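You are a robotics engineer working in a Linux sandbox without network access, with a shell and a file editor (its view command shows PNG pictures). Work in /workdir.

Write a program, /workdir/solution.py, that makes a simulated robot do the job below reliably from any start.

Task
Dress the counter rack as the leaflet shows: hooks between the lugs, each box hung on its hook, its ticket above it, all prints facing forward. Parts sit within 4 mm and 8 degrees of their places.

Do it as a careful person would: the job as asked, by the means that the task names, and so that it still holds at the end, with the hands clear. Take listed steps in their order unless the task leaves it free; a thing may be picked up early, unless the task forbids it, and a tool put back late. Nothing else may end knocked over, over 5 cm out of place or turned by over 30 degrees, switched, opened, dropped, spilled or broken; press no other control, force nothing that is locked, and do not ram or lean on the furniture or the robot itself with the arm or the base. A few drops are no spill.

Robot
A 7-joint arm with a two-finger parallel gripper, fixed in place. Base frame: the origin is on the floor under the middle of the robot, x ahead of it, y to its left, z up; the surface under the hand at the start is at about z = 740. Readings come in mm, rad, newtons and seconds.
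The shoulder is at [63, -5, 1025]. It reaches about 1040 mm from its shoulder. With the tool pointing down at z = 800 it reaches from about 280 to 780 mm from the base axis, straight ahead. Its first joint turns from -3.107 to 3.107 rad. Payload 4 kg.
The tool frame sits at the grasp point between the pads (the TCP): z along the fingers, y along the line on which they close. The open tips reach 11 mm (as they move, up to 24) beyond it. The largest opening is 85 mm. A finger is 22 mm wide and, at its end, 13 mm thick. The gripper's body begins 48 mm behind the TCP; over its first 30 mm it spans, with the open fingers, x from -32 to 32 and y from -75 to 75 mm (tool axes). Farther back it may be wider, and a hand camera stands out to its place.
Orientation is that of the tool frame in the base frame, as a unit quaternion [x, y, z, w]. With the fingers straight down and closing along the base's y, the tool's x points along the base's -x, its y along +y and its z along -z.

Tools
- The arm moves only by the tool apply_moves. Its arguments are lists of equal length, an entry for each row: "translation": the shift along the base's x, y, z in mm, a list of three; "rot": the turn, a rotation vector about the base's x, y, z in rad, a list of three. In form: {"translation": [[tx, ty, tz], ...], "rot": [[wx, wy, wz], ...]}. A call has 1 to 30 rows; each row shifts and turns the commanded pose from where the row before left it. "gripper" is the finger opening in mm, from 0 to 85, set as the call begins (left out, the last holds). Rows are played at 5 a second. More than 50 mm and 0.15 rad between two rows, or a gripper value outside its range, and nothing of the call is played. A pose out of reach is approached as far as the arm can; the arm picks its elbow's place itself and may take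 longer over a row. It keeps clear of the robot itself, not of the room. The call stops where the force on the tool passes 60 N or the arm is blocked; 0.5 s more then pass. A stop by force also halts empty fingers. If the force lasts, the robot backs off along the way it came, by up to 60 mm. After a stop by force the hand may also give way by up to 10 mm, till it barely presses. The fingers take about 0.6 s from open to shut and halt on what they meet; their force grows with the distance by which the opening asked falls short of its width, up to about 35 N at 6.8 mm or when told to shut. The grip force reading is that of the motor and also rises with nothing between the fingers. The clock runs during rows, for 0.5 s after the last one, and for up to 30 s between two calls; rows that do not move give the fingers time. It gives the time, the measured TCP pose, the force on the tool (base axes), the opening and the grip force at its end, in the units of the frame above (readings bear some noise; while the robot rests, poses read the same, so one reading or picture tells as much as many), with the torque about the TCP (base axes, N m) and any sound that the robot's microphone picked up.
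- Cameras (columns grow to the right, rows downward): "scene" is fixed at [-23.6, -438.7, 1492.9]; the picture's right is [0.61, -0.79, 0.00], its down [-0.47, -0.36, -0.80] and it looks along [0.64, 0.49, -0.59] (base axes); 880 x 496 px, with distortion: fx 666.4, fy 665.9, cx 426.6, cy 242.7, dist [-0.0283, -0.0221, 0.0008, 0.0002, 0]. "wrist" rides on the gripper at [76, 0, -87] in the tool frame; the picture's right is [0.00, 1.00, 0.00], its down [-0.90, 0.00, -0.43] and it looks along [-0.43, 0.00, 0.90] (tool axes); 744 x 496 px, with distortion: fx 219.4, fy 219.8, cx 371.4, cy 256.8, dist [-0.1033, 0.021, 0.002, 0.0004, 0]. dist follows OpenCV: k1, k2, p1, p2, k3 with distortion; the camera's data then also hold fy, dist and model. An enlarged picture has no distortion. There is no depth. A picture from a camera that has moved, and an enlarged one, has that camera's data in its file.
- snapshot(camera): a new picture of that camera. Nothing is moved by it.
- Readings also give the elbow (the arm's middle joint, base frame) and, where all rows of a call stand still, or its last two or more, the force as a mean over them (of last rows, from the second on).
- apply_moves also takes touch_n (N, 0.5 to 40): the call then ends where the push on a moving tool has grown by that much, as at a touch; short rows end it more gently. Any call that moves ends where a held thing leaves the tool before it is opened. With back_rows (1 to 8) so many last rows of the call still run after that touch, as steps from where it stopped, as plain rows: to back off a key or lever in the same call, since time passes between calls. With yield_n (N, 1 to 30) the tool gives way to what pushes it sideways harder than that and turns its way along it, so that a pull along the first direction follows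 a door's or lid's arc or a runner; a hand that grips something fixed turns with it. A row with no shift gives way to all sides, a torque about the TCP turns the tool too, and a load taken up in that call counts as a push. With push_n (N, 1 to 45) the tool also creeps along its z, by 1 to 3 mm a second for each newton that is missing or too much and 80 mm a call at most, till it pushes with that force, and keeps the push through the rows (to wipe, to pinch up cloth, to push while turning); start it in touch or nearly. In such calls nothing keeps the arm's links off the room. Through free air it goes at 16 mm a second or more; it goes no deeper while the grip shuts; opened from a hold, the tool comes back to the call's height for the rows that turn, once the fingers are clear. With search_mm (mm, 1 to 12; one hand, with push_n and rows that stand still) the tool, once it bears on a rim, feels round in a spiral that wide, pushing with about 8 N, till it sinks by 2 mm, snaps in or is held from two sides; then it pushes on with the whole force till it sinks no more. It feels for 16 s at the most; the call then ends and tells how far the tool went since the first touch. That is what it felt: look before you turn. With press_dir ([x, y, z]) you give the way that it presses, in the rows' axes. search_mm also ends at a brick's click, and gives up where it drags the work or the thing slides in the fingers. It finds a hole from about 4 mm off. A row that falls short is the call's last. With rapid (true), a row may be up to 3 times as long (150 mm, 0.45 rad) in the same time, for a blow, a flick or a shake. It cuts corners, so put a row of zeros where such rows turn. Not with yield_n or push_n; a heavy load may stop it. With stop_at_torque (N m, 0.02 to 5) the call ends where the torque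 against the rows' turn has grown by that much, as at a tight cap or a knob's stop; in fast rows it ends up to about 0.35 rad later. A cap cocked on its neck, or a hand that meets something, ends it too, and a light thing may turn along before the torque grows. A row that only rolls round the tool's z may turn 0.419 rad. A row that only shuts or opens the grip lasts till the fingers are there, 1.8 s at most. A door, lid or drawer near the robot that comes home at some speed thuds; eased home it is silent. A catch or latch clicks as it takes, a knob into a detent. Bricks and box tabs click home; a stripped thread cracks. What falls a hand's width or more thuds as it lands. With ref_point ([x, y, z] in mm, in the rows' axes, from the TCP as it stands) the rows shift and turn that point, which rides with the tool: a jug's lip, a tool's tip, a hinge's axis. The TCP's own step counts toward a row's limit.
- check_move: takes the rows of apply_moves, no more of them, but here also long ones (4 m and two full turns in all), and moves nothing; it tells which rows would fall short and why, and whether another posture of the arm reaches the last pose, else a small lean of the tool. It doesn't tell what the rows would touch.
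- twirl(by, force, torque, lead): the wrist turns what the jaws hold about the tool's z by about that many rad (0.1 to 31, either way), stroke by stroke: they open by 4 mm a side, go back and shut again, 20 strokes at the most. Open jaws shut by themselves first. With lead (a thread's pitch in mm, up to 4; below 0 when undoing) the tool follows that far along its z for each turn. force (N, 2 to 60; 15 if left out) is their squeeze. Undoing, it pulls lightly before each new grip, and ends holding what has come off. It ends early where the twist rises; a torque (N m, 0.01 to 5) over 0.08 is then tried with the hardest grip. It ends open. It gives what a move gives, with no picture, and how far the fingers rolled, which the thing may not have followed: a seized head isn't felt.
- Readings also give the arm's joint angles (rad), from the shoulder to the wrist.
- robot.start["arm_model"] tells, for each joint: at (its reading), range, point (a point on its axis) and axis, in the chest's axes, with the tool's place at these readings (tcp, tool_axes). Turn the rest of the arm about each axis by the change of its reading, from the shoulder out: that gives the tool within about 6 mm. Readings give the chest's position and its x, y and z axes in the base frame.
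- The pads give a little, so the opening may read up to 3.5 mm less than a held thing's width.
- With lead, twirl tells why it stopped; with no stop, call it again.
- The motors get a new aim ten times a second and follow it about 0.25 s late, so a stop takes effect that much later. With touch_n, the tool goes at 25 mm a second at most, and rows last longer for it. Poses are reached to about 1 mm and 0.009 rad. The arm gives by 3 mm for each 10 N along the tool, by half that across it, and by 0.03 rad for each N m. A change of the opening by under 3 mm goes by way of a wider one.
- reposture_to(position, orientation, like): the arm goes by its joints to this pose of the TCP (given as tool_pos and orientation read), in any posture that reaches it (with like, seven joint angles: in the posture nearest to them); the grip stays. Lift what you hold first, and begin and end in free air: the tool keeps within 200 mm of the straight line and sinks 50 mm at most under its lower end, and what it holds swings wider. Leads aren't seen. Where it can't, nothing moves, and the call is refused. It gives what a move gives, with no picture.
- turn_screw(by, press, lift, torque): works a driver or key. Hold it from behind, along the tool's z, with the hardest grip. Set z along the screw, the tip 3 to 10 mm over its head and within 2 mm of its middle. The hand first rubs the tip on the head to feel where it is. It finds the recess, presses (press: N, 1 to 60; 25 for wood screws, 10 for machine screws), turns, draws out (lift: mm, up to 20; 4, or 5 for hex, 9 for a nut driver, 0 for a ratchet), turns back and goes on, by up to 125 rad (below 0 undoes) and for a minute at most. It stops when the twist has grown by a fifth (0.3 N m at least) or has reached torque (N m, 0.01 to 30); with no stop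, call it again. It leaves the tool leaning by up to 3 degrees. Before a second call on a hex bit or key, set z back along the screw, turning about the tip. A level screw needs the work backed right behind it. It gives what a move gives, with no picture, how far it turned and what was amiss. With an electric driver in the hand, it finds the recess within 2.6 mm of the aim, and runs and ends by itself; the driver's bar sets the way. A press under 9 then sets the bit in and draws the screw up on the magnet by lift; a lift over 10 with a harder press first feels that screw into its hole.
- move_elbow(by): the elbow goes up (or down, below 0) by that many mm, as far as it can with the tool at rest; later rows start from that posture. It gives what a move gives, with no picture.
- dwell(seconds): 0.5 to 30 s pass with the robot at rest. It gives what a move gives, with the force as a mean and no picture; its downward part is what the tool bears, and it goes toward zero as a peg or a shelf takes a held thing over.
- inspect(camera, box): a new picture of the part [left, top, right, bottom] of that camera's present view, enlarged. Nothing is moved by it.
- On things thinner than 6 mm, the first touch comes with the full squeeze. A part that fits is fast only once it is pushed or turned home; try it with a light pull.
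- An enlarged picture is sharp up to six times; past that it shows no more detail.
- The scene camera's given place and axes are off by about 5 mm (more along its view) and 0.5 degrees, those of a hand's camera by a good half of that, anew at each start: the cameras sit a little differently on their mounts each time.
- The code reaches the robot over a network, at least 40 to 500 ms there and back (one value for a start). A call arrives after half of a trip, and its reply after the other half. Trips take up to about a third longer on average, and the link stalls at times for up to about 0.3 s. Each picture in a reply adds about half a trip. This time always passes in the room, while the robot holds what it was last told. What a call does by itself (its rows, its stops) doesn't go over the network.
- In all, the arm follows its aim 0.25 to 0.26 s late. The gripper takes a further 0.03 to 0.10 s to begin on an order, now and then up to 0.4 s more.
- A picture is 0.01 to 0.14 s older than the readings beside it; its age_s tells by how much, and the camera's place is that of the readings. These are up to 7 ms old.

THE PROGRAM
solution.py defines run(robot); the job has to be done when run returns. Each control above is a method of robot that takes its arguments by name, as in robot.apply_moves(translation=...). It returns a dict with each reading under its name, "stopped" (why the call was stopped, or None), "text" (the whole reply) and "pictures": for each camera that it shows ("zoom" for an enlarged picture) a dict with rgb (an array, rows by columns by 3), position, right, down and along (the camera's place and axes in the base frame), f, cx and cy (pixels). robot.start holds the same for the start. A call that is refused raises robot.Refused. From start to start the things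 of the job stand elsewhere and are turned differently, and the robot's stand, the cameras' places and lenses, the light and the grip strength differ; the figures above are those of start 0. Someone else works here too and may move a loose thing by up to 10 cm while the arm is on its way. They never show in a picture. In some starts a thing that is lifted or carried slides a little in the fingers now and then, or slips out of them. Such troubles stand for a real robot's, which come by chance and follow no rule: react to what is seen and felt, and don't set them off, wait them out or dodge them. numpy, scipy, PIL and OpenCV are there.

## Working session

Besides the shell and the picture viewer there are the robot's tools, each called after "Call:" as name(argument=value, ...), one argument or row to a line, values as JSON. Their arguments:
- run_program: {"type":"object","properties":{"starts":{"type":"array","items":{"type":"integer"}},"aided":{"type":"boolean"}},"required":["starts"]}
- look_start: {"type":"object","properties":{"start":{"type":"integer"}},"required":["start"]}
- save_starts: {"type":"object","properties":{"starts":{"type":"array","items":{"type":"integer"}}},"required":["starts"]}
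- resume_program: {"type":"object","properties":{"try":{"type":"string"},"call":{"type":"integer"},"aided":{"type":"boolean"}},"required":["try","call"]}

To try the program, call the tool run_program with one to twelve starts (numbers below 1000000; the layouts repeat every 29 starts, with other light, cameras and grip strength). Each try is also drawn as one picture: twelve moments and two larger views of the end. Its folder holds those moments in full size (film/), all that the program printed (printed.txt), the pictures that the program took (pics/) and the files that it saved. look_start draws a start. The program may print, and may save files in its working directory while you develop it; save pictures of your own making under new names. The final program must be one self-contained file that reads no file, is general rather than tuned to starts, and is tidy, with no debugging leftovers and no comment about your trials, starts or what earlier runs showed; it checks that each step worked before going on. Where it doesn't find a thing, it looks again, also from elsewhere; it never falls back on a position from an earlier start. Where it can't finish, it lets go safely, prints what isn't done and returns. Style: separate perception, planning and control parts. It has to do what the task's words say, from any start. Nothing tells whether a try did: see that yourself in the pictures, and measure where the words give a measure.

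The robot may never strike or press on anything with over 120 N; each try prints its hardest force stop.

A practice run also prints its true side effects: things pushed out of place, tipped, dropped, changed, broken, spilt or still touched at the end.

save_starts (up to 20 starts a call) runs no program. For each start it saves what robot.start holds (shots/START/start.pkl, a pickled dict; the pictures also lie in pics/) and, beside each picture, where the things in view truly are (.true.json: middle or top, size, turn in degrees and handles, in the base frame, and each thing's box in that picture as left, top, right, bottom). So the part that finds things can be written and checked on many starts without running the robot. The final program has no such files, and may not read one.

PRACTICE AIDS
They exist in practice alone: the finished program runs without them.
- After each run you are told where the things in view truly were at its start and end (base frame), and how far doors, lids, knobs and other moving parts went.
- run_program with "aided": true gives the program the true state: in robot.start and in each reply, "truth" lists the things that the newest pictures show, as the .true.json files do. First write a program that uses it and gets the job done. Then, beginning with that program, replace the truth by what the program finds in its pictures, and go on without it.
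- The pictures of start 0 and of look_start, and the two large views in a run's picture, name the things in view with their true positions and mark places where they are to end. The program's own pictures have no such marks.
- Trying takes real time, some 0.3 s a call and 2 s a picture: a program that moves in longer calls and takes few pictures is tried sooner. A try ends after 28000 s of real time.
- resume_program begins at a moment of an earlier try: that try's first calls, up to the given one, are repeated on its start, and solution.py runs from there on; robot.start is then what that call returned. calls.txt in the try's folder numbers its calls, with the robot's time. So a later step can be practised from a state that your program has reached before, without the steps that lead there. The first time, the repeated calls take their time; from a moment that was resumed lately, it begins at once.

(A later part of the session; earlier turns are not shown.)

```bash
cd /workdir && ls && wc -l src/* && cat build.py && cat src/o_job.py
```

```text
__pycache__
build.py
dev.py
exp1.py
exp2.py
geo.py
lay.py
lib0.py
meas1.py
meas2.py
meas3.py
meas4.py
meas5.py
meas6.py
meas7.py
meas8.py
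mont.py
old
oldshape.py
pics
runs
shots
solution.py
src
src_014
start0
tmp
  151 src/a_geom.py
  235 src/b_shapes.py
  277 src/c_fit.py
  140 src/d_find.py
   88 src/e_scene.py
   83 src/k_arm.py
  223 src/l_plan.py
  158 src/m_control.py
  222 src/n_lookout.py
  259 src/o_job.py
   56 src/z_dev.py
 1892 total
import glob,sys,re
final='final' in sys.argv
src=''.join(open(f).read() for f in sorted(glob.glob('/workdir/src/[a-y]_*.py')))
if final: src=''.join(l for l in src.splitlines(True) if not l.rstrip().endswith('# DEV'))
else:
    src+=open('/workdir/src/z_dev.py').read()
    for a in sys.argv[1:]: src+='\n'+open(a).read()
compile(src,'solution.py','exec'); open('/workdir/solution.py','w').write(src); print(len(src.splitlines()),'lines')


# ======================================================================================
# Control: handling the parts
# ======================================================================================

TICKET_PUSH, TICKET_LEAN = 1.5, 0.03


class Handler:
    """Picks parts up and puts them on the rack.  `hand` is the held part's pose in the tool frame."""

    def __init__(self, pilot, lookout):
        self.pilot, self.lookout = pilot, lookout
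        self.arm, self.scene, self.planner = pilot.arm, pilot.scene, pilot.planner
        self.part = self.hand = self.width = None

    def tool_for(self, place):
        return place @ inverse(self.hand)

    def carry(self, places, proceed=lambda: True):
        tools = [self.tool_for(place) for place in places]
        return self.pilot.travel(tools + [tools[-1] @ pose(STAND_OFF * DOWN)], proceed)

    def hold(self, hand):
        self.hand = between_pads(hand, self.part.shape)
        self.arm.width, self.arm.load = self.width, placed(self.part.shape.blocks, self.hand)

    def pick(self, part, transfer):
        arm, scene = self.arm, self.scene
        grasp, lifted = part.place @ transfer.tool, scene.way_out(part)[0] @ transfer.tool
        self.pilot.travel([grasp @ pose(STAND_OFF * DOWN), grasp, lifted])
        arm.grip(self.planner.opening(transfer.width, grasp, scene.obstacles(part)))
        self.lookout.confirm(part)
        grasp = part.place @ transfer.tool
        arm.go(grasp @ pose(50 * DOWN), speed=60.0)
        try:
            if not arm.feel(grasp, speed=25.0) and apart(arm.tool, grasp)[0] > 4:
                raise Trouble(f"something is in the way of the {part.name}")
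            self.lookout.confirm(part)
            self.close_on(part, transfer)
        except Trouble:
            arm.move(arm.tool @ pose(STAND_OFF * DOWN), speed=60.0)
            raise
        way = [self.tool_for(place @ inverse(part.place) @ arm.tool @ self.hand) for place in scene.way_out(part)]
        part.lose()
        arm.go(*way[-2::-1], speed=40.0)
        self.measure()

    def close_on(self, part, transfer):
        arm, grasp = self.arm, part.place @ transfer.tool
        opening, flat = arm.gap, part.kind == "ticket" and abs(part.place[2, 1]) > 0.95
        if apart(arm.tool, grasp)[0] > 0.8 and not arm.stopped:
            arm.feel(grasp, speed=10.0)
        if flat:
            arm.grip(transfer.width + 6)
            arm.feel(shifted(grasp, 5 * DOWN), speed=6.0)
        hand = inverse(arm.tool) @ part.place
        arm.grip(0, **({"push_n": 2.0, "press_dir": DOWN.tolist()} if flat else {}))
        arm.grip(0)
        if abs(arm.gap - transfer.width) > 4:
            arm.grip(opening)
            part.lose()
            raise Trouble(f"the fingers did not close on the {part.name}")
        self.part, self.width = part, transfer.width
        self.hold(hand)

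    def measure(self, hook=None):
        """See how the part sits in the hand now and, in the same picture, where the hook for it is."""
        arm, part, scene = self.arm, self.part, self.scene
        points = apply(arm.tool @ self.hand, corners_of(part.shape.blocks))
        view = arm.picture(points if hook is None else np.vstack([points, hook.blocks()[0].corners()]))
        shape, fits = part.shape.pinched(inverse(self.hand), self.width), []
        for sigma in ((0.4, 1.0, 5.0, 0.04, 0.012, 0.012), (0.4, 6.0, 8.0, 0.2, 0.02, 0.02)):
            guess = Guess(view.tool @ self.hand, pad_frame(view.tool, self.width), sigma)
            fits.append(refine(shape, [view], guess, scene.blocks()))
            show(part, [view], fits[-1], guess.place, "held")  # DEV
            if fits[-1].worth > 1.4:
                break
        fit = max(fits, key=lambda fit: fit.worth)
        if not fit.sure:
            raise Trouble(f"the {part.name} sits oddly in the fingers")
        self.hold(inverse(view.tool) @ fit.place)
        if hook is not None:
            place = scene.dipped(hook) if scene.boxes[hook.seat].done else hook.place
            fit = self.lookout.fit(hook, [view], place, 0.7, 0.15, 0.008, 0.008, placed(arm.load, view.tool))
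            hook.place = fit.place if fit.sure else place

    def height_over(self, place):
        return (inverse(place) @ self.arm.tool @ self.hand)[2, 3]

    def hang_hook(self, aside):
        """Lower the hook over the bar, with its long front plate as a guide; true once it is felt to rest there."""
        arm, goal = self.arm, self.scene.goal(self.part) @ pose(aside)
        by_the_sides = self.width == HEAD_WIDTH
        arm.settle(self.tool_for(goal @ pose((0, -1.5, PLATE + 6))), 0.8)
        if not arm.feel(self.tool_for(goal @ pose((0, -1.5, 26)))):
            return False
        arm.settle(self.tool_for(goal @ pose((0, 0, 24))))
        touched = not arm.feel(self.tool_for(goal @ pose(7 * DOWN)), speed=10.0, force=6.0)
        log("  HOOK height", self.height_over(goal), touched)  # DEV
        return touched and self.height_over(goal) < (9.0 if by_the_sides else 3.0)

    def hang_box(self, aside):
        """Pass the box's tab along the prong and lower it; true if nothing stopped it."""
        tools = [self.tool_for(place @ pose(np.take(aside, (0, 2, 1)) * 2)) for place in self.scene.way_in(self.part)]
        self.arm.settle(tools[0], 1.0)
        if not self.arm.feel(*tools[1:-1]):
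            return False
        self.arm.feel(self.tool_for(self.scene.way_in(self.part)[-1] @ pose(1.5 * DOWN)), speed=8.0)
        return True

    def slot_ticket(self, aside):
        """Lower the ticket's tongue into the hook's slot and set it down against the slot's front wall,
        where it cannot tip forward; true once it is down."""
        arm, goal = self.arm, self.scene.way_in(self.part)[-1] @ pose(0.7 * np.array(aside))
        arm.settle(self.tool_for(goal @ pose((TONGUE + 4) * UP)), 0.4)
        arm.feel(self.tool_for(goal @ pose(3 * UP)), speed=8.0)
        log("  TICKET height", self.height_over(goal))  # DEV
        if self.height_over(goal) > 8.0:
            return False
        goal = self.scene.way_in(self.part)[-1] @ pose(TICKET_PUSH * FRONT, TICKET_LEAN * LEFT)
        arm.go(self.tool_for(goal @ pose(3 * UP)), speed=10.0)
        arm.feel(self.tool_for(goal @ pose(2.5 * DOWN)), speed=8.0)
        log("  TICKET down", self.height_over(goal), self.scene.rack[:3, :3].T @ arm.reply["contact_force"])  # DEV
        return self.height_over(goal) < 3.0

    def put_on_rack(self):
        part, scene = self.part, self.scene
        put = {"hook": self.hang_hook, "box": self.hang_box, "ticket": self.slot_ticket}[part.kind]
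        if not self.carry(scene.way_in(part), self.lookout.rack_stands):
            self.lookout.find_rack()
            self.carry(scene.way_in(part))
        for aside in ((0, 0, 0), (0, 0, 0), (1.5, 0, 0), (-1.5, 0, 0), (0, -1, 0), (0, 1, 0)):
            self.measure(None if part.kind == "hook" else scene.hooks[part.seat])
            if put(aside):
                return self.lookout.check(part, self.let_go())
            self.arm.go(self.tool_for(scene.way_in(part)[0]), speed=30.0)
        raise Trouble(f"the {part.name} does not go into its place")

    def set_down(self, way):
        """Put the held part down on the table, by feel."""
        part, rest = self.part, way[-1]
        self.carry([shifted(rest, 45 * UP), shifted(rest, 3 * UP)])
        self.arm.feel(self.tool_for(shifted(rest, (2 if part.kind == "ticket" else 8) * DOWN)), speed=15.0)
        part.place = self.let_go()
        self.lookout.confirm(part)

    def let_go(self):
        """Open the fingers and draw the hand back.  Gives the place at which the part was let go."""
        arm, place = self.arm, self.arm.tool @ self.hand
        arm.grip(self.planner.opening(self.width, arm.tool, self.scene.obstacles()))
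        self.part.last_seen, self.part = place, None
        arm.go(arm.tool @ pose(STAND_OFF * DOWN), speed=60.0)
        return place

    def free_hand(self):
        """After trouble: set down what is still in the fingers, or note where it was lost."""
        arm, part = self.arm, self.part
        if part is None:
            return
        try:
            if arm.gap > 1.5:
                self.set_down(self.planner.put_down(part, inverse(self.hand), self.width))
        finally:
            if self.part is not None:
                part.last_seen, self.part = arm.tool @ self.hand, None
                if arm.gap > 1.5:
                    arm.feel(shifted(arm.tool, (arm.tool[2, 3] - TABLE_Z) * DOWN), speed=25.0)
                    arm.grip(arm.gap + OPENINGS[0])
                    arm.move(arm.tool @ pose(STAND_OFF * DOWN), speed=60.0)


# ======================================================================================
# The job
# ======================================================================================

MOST_TRIES = 7


class Job:
    def __init__(self, robot):
        self.scene = Scene()
        self.pilot = Pilot(Arm(robot), self.scene)
        self.lookout = Lookout(self.pilot)
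        self.handler = Handler(self.pilot, self.lookout)
        watch(self)  # DEV

    def next_part(self):
        """The next part in the leaflet's order: hooks, boxes, tickets.  Of those, the least tried and nearest."""
        scene, shoulder = self.scene, self.pilot.arm.kinematics.shoulder
        for parts in (scene.hooks, scene.boxes, scene.tickets):
            parts = [part for part in parts if not part.done and part.tries < MOST_TRIES
                     and (part.kind == "hook" or scene.hooks[part.seat].done)]
            if parts:
                return min(parts, key=lambda part: (
                    part.tries // 2, 0 if part.place is None else np.linalg.norm(part.middle() - shoulder)))
        return None

    def handle(self, part):
        part.tries += 1
        if part.place is None:
            raise Trouble(f"the {part.name} is not in sight")
        transfer = self.pilot.planner.transfer(part)
        log("PART", part.name, where(self.scene, part.place), describe(transfer))  # DEV
        self.handler.pick(part, transfer)
        if transfer.rest:
            self.handler.set_down(transfer.rest)
        else:
            self.handler.put_on_rack()

    def recover(self, part):
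        """Free the hand and look anew, at the rack too if the part was lost right at its place."""
        with contextlib.suppress(Trouble):
            self.handler.free_hand()
        with contextlib.suppress(Trouble):
            goal = self.scene.goal(part)
            if part.place is None and part.last_seen is not None and apart(part.last_seen, goal)[0] < 50:
                last_seen = part.last_seen
                self.lookout.judge(part, self.lookout.front_views([part]), goal)
                part.last_seen = last_seen
            self.lookout.survey()

    def work(self):
        self.lookout.find_rack()
        self.lookout.survey()
        for _ in range(3):
            while (part := self.next_part()) is not None:
                try:
                    self.handle(part)
                except Trouble as trouble:
                    print(f"{part.name}: {trouble}; looking again")
                    log("TROUBLE", trouble)  # DEV
                    self.recover(part)
            with contextlib.suppress(Trouble):
                self.lookout.check_rack()
            if self.next_part() is None:
                break

    def finish(self):
        """Leave the hand empty and clear of the rack, and tell what is not done."""
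        with contextlib.suppress(Trouble):
            self.handler.free_hand()
        with contextlib.suppress(Trouble):
            if self.scene.rack is not None:
                self.lookout.stand_back()
        undone = [part.name for part in self.scene.parts if not part.done]
        print("Not done: " + ", ".join(undone) if undone else "The rack is dressed.")


def run(robot):
    job = Job(robot)
    try:
        job.work()
    except Trouble as trouble:
        print(f"Giving up: {trouble}")
    finally:
        job.finish()
        report(job)  # DEV
```

```bash
cd /workdir && cat src/a_geom.py src/b_shapes.py
```

```text
"""Dress a counter rack: hooks between the lugs, a box on each hook and its ticket above it."""

import contextlib
import copy
import functools
import itertools
from collections import namedtuple

import cv2
import numpy as np
from scipy.optimize import least_squares
from scipy.spatial.transform import Rotation

# ======================================================================================
# Geometry.  A pose is a 4 x 4 matrix; lengths are in mm, angles in rad.
# ======================================================================================

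RIGHT, BACK, UP = np.eye(3)
LEFT, FRONT, DOWN = -np.eye(3)


def pose(position=(0, 0, 0), turn=(0, 0, 0)):
    """The pose with this position and this rotation (a matrix or a rotation vector)."""
    turn = np.asarray(turn, float)
    out = np.eye(4)
    out[:3, :3] = turn if turn.ndim == 2 else cv2.Rodrigues(turn)[0]
    out[:3, 3] = position
    return out


def nudge(six):
    """The pose, or the stack of poses, for rows of a shift and a rotation vector."""
    six = np.array(six, float)
    out = np.tile(np.eye(4), six.shape[:-1] + (1, 1))
    out[..., :3, :3], out[..., :3, 3] = Rotation.from_rotvec(six[..., 3:6]).as_matrix(), six[..., :3]
    return out


def inverse(p):
    return np.linalg.inv(p)


def apply(p, points):
    """Points moved by a pose, or by each of a stack of poses."""
    points = np.asarray(points, float)
    if p.ndim == 2:
        return points @ p[:3, :3].T + p[:3, 3]
    return points @ np.swapaxes(p[..., :3, :3], -1, -2) + p[..., None, :3, 3]


def shifted(p, by):
    return pose(by) @ p


def turn_between(a, b):
    """The rotation vector, in base axes, that turns pose a into pose b."""
    return Rotation.from_matrix(b[:3, :3] @ a[:3, :3].T).as_rotvec()


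def apart(a, b):
    """Distance and angle between two poses."""
    return np.linalg.norm(a[:3, 3] - b[:3, 3]), np.linalg.norm(turn_between(a, b))


def between(poses, step=15.0):
    """Poses along the straight lines through these poses, about one step apart."""
    out = [poses[0]]
    for a, b in zip(poses, poses[1:]):
        shift, turn = b[:3, 3] - a[:3, 3], turn_between(a, b)
        count = 1 + int(max(np.linalg.norm(shift), 200 * np.linalg.norm(turn)) / step)
        out += [pose(a[:3, 3] + s * shift, pose(turn=s * turn)[:3, :3] @ a[:3, :3])
                for s in np.arange(1, count + 1) / count]
    return np.array(out)


def bearing(vector):
    return np.arctan2(vector[1], vector[0])


def wrap(angle):
    return (angle + np.pi) % (2 * np.pi) - np.pi


def unit(v):
    return v / (np.linalg.norm(v, axis=-1, keepdims=True) + 1e-12)


def ramp(x, zero, one):
    return np.clip((x - zero) / (one - zero), 0, 1)


def grid(*axes):
    return np.array(list(itertools.product(*axes)), float)


class Block:
    """A cuboid, given by two corners in a frame."""

    SIGNS = grid((-1, 1), (-1, 1), (-1, 1))

    def __init__(self, low, high, frame=None):
        low, high = np.minimum(low, high), np.maximum(low, high)
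        self.frame = pose((low + high) / 2) if frame is None else frame @ pose((low + high) / 2)
        self.half = (high - low) / 2

    def moved(self, by, grow=0.0):
        return Block(-self.half - grow, self.half + grow, by @ self.frame)

    def corners(self):
        return apply(self.frame, self.SIGNS * self.half)

    def entry(self, eye, ways, grow=0.0):
        """At what multiple of each way, from the eye, the block is entered; infinite where it is missed."""
        eye, ways = (eye - self.frame[:3, 3]) @ self.frame[:3, :3], ways @ self.frame[:3, :3]
        ways = np.where(np.abs(ways) < 1e-9, 1e-9, ways)
        a, b = (-self.half - grow - eye) / ways, (self.half + grow - eye) / ways
        enter, leave = np.minimum(a, b).max(axis=-1), np.maximum(a, b).min(axis=-1)
        return np.where((enter < leave) & (enter > 0), enter, np.inf)

    def hides(self, eye, points):
        return self.entry(eye, points - eye, grow=-0.15) < 1


def placed(blocks, place, grow=0.0):
    return [block.moved(place, grow) for block in blocks]


def corners_of(blocks):
    return np.vstack([block.corners() for block in blocks])


def clearance(blocks, poses, obstacles, far=60.0):
    """For each of the poses, how far the blocks, moved by it, stay from the obstacles (at most `far`).
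    The distance is the widest gap along any separating axis: never too large, below zero in overlap."""
    out = np.full(len(poses), far)
    if not obstacles:
        return out
    frames = poses[:, None] @ np.array([b.frame for b in blocks])
    halves = np.array([b.half for b in blocks])
    backs, reaches = inverse(np.array([o.frame for o in obstacles])), np.array([o.half for o in obstacles])
    middles = apply(backs, frames[..., :3, 3].reshape(-1, 3)).reshape(len(obstacles), *frames.shape[:2], 3)
    rough = (np.abs(middles) - reaches[:, None, None]).max(axis=-1) - np.linalg.norm(halves, axis=1)
    o, p, b = np.nonzero(rough < far)
    turn, middle = backs[o, :3, :3] @ frames[p, b, :3, :3], middles[o, p, b]
    own, fixed = np.swapaxes(turn, 1, 2), np.broadcast_to(np.eye(3), turn.shape)
    crossed = np.cross(own[:, :, None], fixed[:, None]).reshape(-1, 9, 3)
    axes = np.concatenate([fixed, own, unit(crossed)], axis=1)
    gaps = (np.abs(axes @ middle[..., None]) - np.abs(axes) @ reaches[o, :, None]
            - np.abs(axes @ turn) @ halves[b, :, None])[..., 0]
    np.minimum.at(out, p, np.where(np.abs(axes).sum(axis=2) > 0.5, gaps, -np.inf).max(axis=1, initial=-np.inf))
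    return out


# ======================================================================================
# The things.  In each one's frame x points to the right, y to the back and z up.
# ======================================================================================

TABLE_Z = 740.0
ORDER = ("red", "green", "blue")            # the leaflet's order, from left to right
PAD_SINKS = 0.35
PAINTS = ORDER + ("yellow", "wood", "white", "dark", "corner")

# Rack: origin on the table, under the middle of the bar.
BASE_TOP, BAR_TOP, LUG_TOP, PITCH = 8.2, 185.5, 191.0, 90.0
LABEL = (-100.15, 100.15, -83.1, -52.8)
FREE_TABLE = (-440, 365, -290, 270)         # the part of the table around the rack: x from, to, y from, to
# Hook: origin in the middle of the head's underside, where it rests on a bar.
HEAD_WIDTH, HEAD_DEPTH, HEAD_TOP, PLATE, HOOK_HANGS = 26.0, 14.8, 17.0, 34.0, 56.0
PRONG_Z, PRONG_BEND, PRONG_TIP = -27.0, -59.0, np.array([0.0, -68.0, -22.6])
HOOK_DIP = 0.048                            # a box tips its hook forward by this much
# Box: origin in the middle of its top face, under the tab.
BOX_SIZES = {"red": (54.0, 18.0, 88.0), "green": (50.0, 22.0, 80.0), "blue": (52.0, 22.0, 62.0)}
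TAB_TOP, HOLE_MIDDLE, HANGS_BELOW, HANGS_AHEAD = 26.0, 11.5, 17.0, 36.5
# Ticket: origin in the middle of the card's lower edge, above the tongue.
CARD_WIDTH, CARD_DEPTH, CARD_TOP, TONGUE_WIDTH, TONGUE, TICKET_STANDS = 54.0, 2.6, 36.0, 16.0, 14.0, 19.0

# A flat polygon on a thing.  It may have a paint (rectangles only) and its rim may show as edges.
Face = namedtuple("Face", "normal corners paint rimmed", defaults=(None, True))


def level(x0, x1, y0, y1, z, *look):
    return Face(UP, [(x0, y0, z), (x1, y0, z), (x1, y1, z), (x0, y1, z)], *look)


def upright(normal, x0, x1, y, z0, z1, *look):
    return Face(normal, [(x0, y, z0), (x1, y, z0), (x1, y, z1), (x0, y, z1)], *look)


def faces_of(block, paint=None, **others):
    """A block's six faces, in one paint but for the sides that are named."""
    faces, names = [], ("left", "right", "front", "back", "bottom", "top")
    for name, (axis, sign) in zip(names, itertools.product(range(3), (-1, 1))):
        corners = block.corners()[Block.SIGNS[:, axis] == sign][[0, 1, 3, 2]]
        faces.append(Face(sign * block.frame[:3, axis], corners, others.get(name, paint)))
    return faces


class Shape:
    """What a thing looks like (points on its edges and on its paint) and what it fills (blocks)."""

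    def __init__(self, faces, blocks, rods=(), spacing=1.5):
        self.blocks, self.middle = blocks, blocks[0].frame[:3, 3]
        lines, dabs = {}, []
        for face in faces:
            corners = np.array(face.corners, float)
            for a, b in zip(corners, np.roll(corners, -1, axis=0)) if face.rimmed else ():
                lines.setdefault((*sorted([tuple(a.round(2)), tuple(b.round(2))]), 0), []).append(face.normal)
            if face.paint:
                sides = corners[[1, 3]] - corners[0]
                lengths = np.linalg.norm(sides, axis=1)
                counts = np.clip(np.rint(lengths / (5 * spacing)), 1, 8).astype(int)
                for point in corners[0] + grid(*[(np.arange(n) + 0.5) / n for n in counts]) @ sides:
                    dabs.append([*point, *face.normal, PAINTS.index(face.paint), lengths.prod() / counts.prod()])
        lines.update({(tuple(a), tuple(b), side * radius): [np.zeros(3)] for a, b, radius in rods for side in (-1, 1)})
        marks = []
        for (a, b, radius), normals in lines.items():
            way, length = unit(np.subtract(b, a)), np.linalg.norm(np.subtract(b, a))
            margin = min(1.0, length / 4)
            for along in np.linspace(margin, length - margin, int(np.clip(length / spacing, 2, 24))):
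                marks.append([*(a + along * way), *way, *normals[0], *normals[-1], radius])
        self.marks, self.dabs = np.array(marks), np.array(dabs).reshape(-1, 8)

    def pinched(self, tool, width):
        """The shape as it shows between the pads of a tool at this pose: they sink in a little."""
        points = apply(inverse(tool), self.marks[:, :3])
        under = (np.abs(points[:, 0]) < 11) & (points[:, 2] < tip_reach(width))
        points[under, 1] = np.clip(points[under, 1], PAD_SINKS - width / 2, width / 2 - PAD_SINKS)
        shape = copy.copy(self)
        shape.marks = np.hstack([apply(tool, points), self.marks[:, 3:]])
        return shape

    def _unhidden(self, eye, points):
        return ~np.any([block.hides(eye, points) for block in self.blocks], axis=0)

    def edges_seen(self, eye, stride=1):
        """Points on the edges that show from the eye (in the shape's frame), and the edges' directions."""
        points, ways, first, second, radius = np.split(self.marks[::stride], (3, 6, 9, 12), axis=1)
        toward = unit(eye - points)
        across = np.cross(ways, toward)
        facing = np.maximum((first * toward).sum(axis=1), (second * toward).sum(axis=1))
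        seen = ((facing > 0.06) | (radius[:, 0] != 0)) & (np.linalg.norm(across, axis=1) > 0.25)
        points = points + radius * unit(across)
        seen &= self._unhidden(eye, points + np.abs(radius) * toward * 2)
        return points[seen], ways[seen]

    def paint_seen(self, eye):
        """Points on the paint that shows from the eye, their paints and the areas that they show."""
        points, normals, paints, areas = np.split(self.dabs, (3, 6, 7), axis=1)
        facing = (normals * unit(eye - points)).sum(axis=1)
        seen = (facing > 0.15) & self._unhidden(eye, points)
        return points[seen], paints[seen, 0].astype(int), (areas[:, 0] * facing)[seen]


def rack_shape():
    base = Block((-154.5, -89.7, 0), (154.5, 44.7, BASE_TOP))
    bar = Block((-135, -3, BAR_TOP - 20), (135, 3, BAR_TOP))
    posts = [Block((x - 7.7, -7.7, BASE_TOP), (x + 7.7, 7.7, LUG_TOP - 0.3)) for x in (-143, 143)]
    lugs = [Block((x + 15 * s, -3, BAR_TOP), (x + 20 * s, 3, LUG_TOP)) for x in (-PITCH, 0, PITCH) for s in (-1, 1)]
    plate = [level(-154.5, 154.5, -89.7, 44.7, BASE_TOP), level(*LABEL, BASE_TOP, "yellow"),
             level(-100, 100, -48, -18, BASE_TOP, "dark", False)]
    plate += [level(106 * s, 150 * s, -85, -50, BASE_TOP, "dark", False) for s in (-1, 1)]
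    frame = faces_of(bar)[2:] + [face for post in posts for face in faces_of(post)]
    frame += [level(x + 16 * s, x + 20 * s, -3, 3, LUG_TOP) for x in (-PITCH, 0, PITCH) for s in (-1, 1)]
    return Shape(plate + frame, [base, bar] + posts + lugs)


def hook_shape():
    w, d = HEAD_WIDTH / 2, HEAD_DEPTH / 2
    head = Block((-w, -d, 0), (w, d, HEAD_TOP))
    plates = [Block((-w, -d, -PLATE), (w, 4 - d, 0)), Block((-w, d - 4, -18), (w, d, 0))]
    faces = faces_of(head, "white", top=None, bottom=None) + [level(-9.55, 9.55, -2.2, 2.2, HEAD_TOP)]
    faces += [level(-w, w, 3 * s, d * s, HEAD_TOP, "white", False) for s in (-1, 1)]
    faces += [face for plate in plates for face in faces_of(plate, "white")[:5]]
    bend = (0, PRONG_BEND, PRONG_Z)
    prong = Block((-1.4, PRONG_TIP[1] - 2, PRONG_Z - 1.4), (1.4, -d, PRONG_Z + 1.4))
    rods = [((0, -d - 2, PRONG_Z), bend, 2.0), (bend, PRONG_TIP, 2.0), (PRONG_TIP + LEFT, PRONG_TIP + RIGHT, 2.0)]
    return Shape(faces, [head] + plates + [prong], rods)


def box_shape(colour):
    width, depth, height = BOX_SIZES[colour]
    w, d, t = width / 2, depth / 2, 1.2
    body = Block((-w, -d, -height), (w, d, 0))
    rim = [(-18, 0), (18, 0), (18, 15), (14, TAB_TOP), (-14, TAB_TOP), (-18, 15)]
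    hole = [(-7.5, 6), (7.5, 6), (7.5, 15), (0, 19.3), (-7.5, 15)]
    faces = faces_of(body, colour, front=None, back="white") + [level(-14, 14, -t, t, TAB_TOP)]
    faces.append(upright(FRONT, -w, w, -d, -0.4 * height, 0, colour, False))
    for normal in (FRONT, BACK):
        faces += [Face(normal, [(x, t * normal[1], z) for x, z in line]) for line in (rim, hole)]
        faces += [upright(normal, 9 * s, 17 * s, t * normal[1], 0, 20, "white", False) for s in (-1, 1)]
    tab = [Block((-18, -t, 0), (18, t, 6)), Block((-14, -t, 19.3), (14, t, TAB_TOP))]
    tab += [Block((7.5 * s, -t, 6), (17 * s, t, 19)) for s in (-1, 1)]
    return Shape(faces, [body] + tab, spacing=2.0)


def ticket_shape(colour):
    w, d = CARD_WIDTH / 2, CARD_DEPTH / 2
    card = Block((-w, -d, 0), (w, d, CARD_TOP))
    tongue = Block((-TONGUE_WIDTH / 2, -d, -TONGUE), (TONGUE_WIDTH / 2, d, 0))
    faces = faces_of(card, colour, front=None) + faces_of(tongue, colour)[:5]
    faces += [upright(FRONT, -w, w, -d, 22, CARD_TOP, colour), upright(FRONT, -21, 21, -d, 3, 19, "yellow", False)]
    return Shape(faces, [card, tongue], spacing=1.5)


def holder_shape(*blocks):
    return Shape([face for block in blocks for face in faces_of(block, "wood")], list(blocks), spacing=4.0)


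def resting(shape, down=DOWN, lift=0.0):
    """The shape's pose with this direction of it pointing down and its middle over the origin."""
    turn = Rotation.align_vectors([DOWN], [down])[0].as_matrix()
    middle = turn @ shape.middle
    return pose((-middle[0], -middle[1], lift - (corners_of(shape.blocks) @ turn[2]).min()), turn)


class Thing:
    """Something on the table.  Its paint gives it away; `laid_out` is its rest at the start, `fallen` are the
    rests in which it may lie, and `halfway` those in which it may be set down to be gripped anew."""

    def __init__(self, kind, shape, paint, name=None, lift=0.0, fallen=(), halfway=()):
        self.kind, self.shape, self.paint, self.name = kind, shape, paint, name or kind
        self.laid_out = [resting(shape, lift=lift)]
        self.fallen, self.halfway = ([resting(shape, down) for down in downs] for downs in (fallen, halfway))
        self.place = self.last_seen = self.seat = None
        self.done, self.tries = False, 0

    def blocks(self):
        return [] if self.place is None else placed(self.shape.blocks, self.place)

    def middle(self):
        return apply(self.place, self.shape.middle)

    def lose(self):
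        self.place, self.last_seen, self.done = None, self.last_seen if self.place is None else self.place, False


def a_hook(name):
    standing = (0, -0.1, -1)
    fallen = (BACK, (1, -0.1, 0), (-1, -0.1, 0), UP, (0, 0.82, -0.57), (0, -0.52, 0.85), standing)
    return Thing("hook", HOOK, "corner", name, HOOK_HANGS - PLATE, fallen, (standing, BACK))


def a_box(colour):
    return Thing("box", box_shape(colour), colour, f"{colour} box", 0.0, (BACK, FRONT, LEFT, RIGHT, DOWN), (DOWN, BACK))


def a_ticket(colour):
    leaning_back = ((0, 0.4, -1), (0, 0.4, 1))
    return Thing("ticket", ticket_shape(colour), colour, f"{colour} ticket", TICKET_STANDS - TONGUE,
                 (BACK, FRONT), leaning_back)


def holders():
    rail = holder_shape(Block((-80, -50.3, 0), (80, 24.7, 10)), Block((-80, -3, 10), (80, 3, HOOK_HANGS)))
    slab = holder_shape(Block((-35, -55, 0), (35, 55, 18)))
    return [Thing("holder", rail, "wood", "hook holder"), Thing("holder", slab, "wood", "ticket holder")]


RACK, HOOK = rack_shape(), hook_shape()


def tip_reach(gap):
    """How far the finger tips reach beyond the TCP at this opening."""
    return 24.0 - 13.0 * (max(gap - 7, 0) / 78.0) ** 2.2


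def finger_blocks(gap, link):
    """In the tool frame: the two finger tips, the two fingers, and their links, which are of this size."""
    g, tip = gap / 2, tip_reach(gap)
    parts = [(11, 0, 13, tip - 14, tip), (11, 0, 19, tip - 39, tip - 14), link]
    return [Block((-x, s * max(g + y0, 0), z0), (x, s * (g + y1), z1)) for x, y0, y1, z0, z1 in parts for s in (-1, 1)]


def hand_outline(gap):
    """The parts of the hand that stand in its camera's view."""
    return finger_blocks(gap + 0.6, (19.5, 1, 33, -75, tip_reach(gap) - 43)) + [Block((-26, -40, -90), (26, 40, -60))]


@functools.lru_cache(maxsize=None)
def hand_blocks(gap):
    """The room that the hand takes: fingers and links, the body, the camera, and what lies behind."""
    wide = max(gap / 2 + 33, 64)
    return finger_blocks(gap, (19.5, -3, 33, -48, tip_reach(gap) - 39)) + [
        Block((-32, -wide, -90), (32, wide, -48)), Block((40, -23, -125), (100, 23, -76)),
        Block((-46, -46, -360), (46, 46, -90)), Block((40, -48, -185), (85, 48, -125)),
        Block((-60, -16, -145), (-38, 16, -90))]
```

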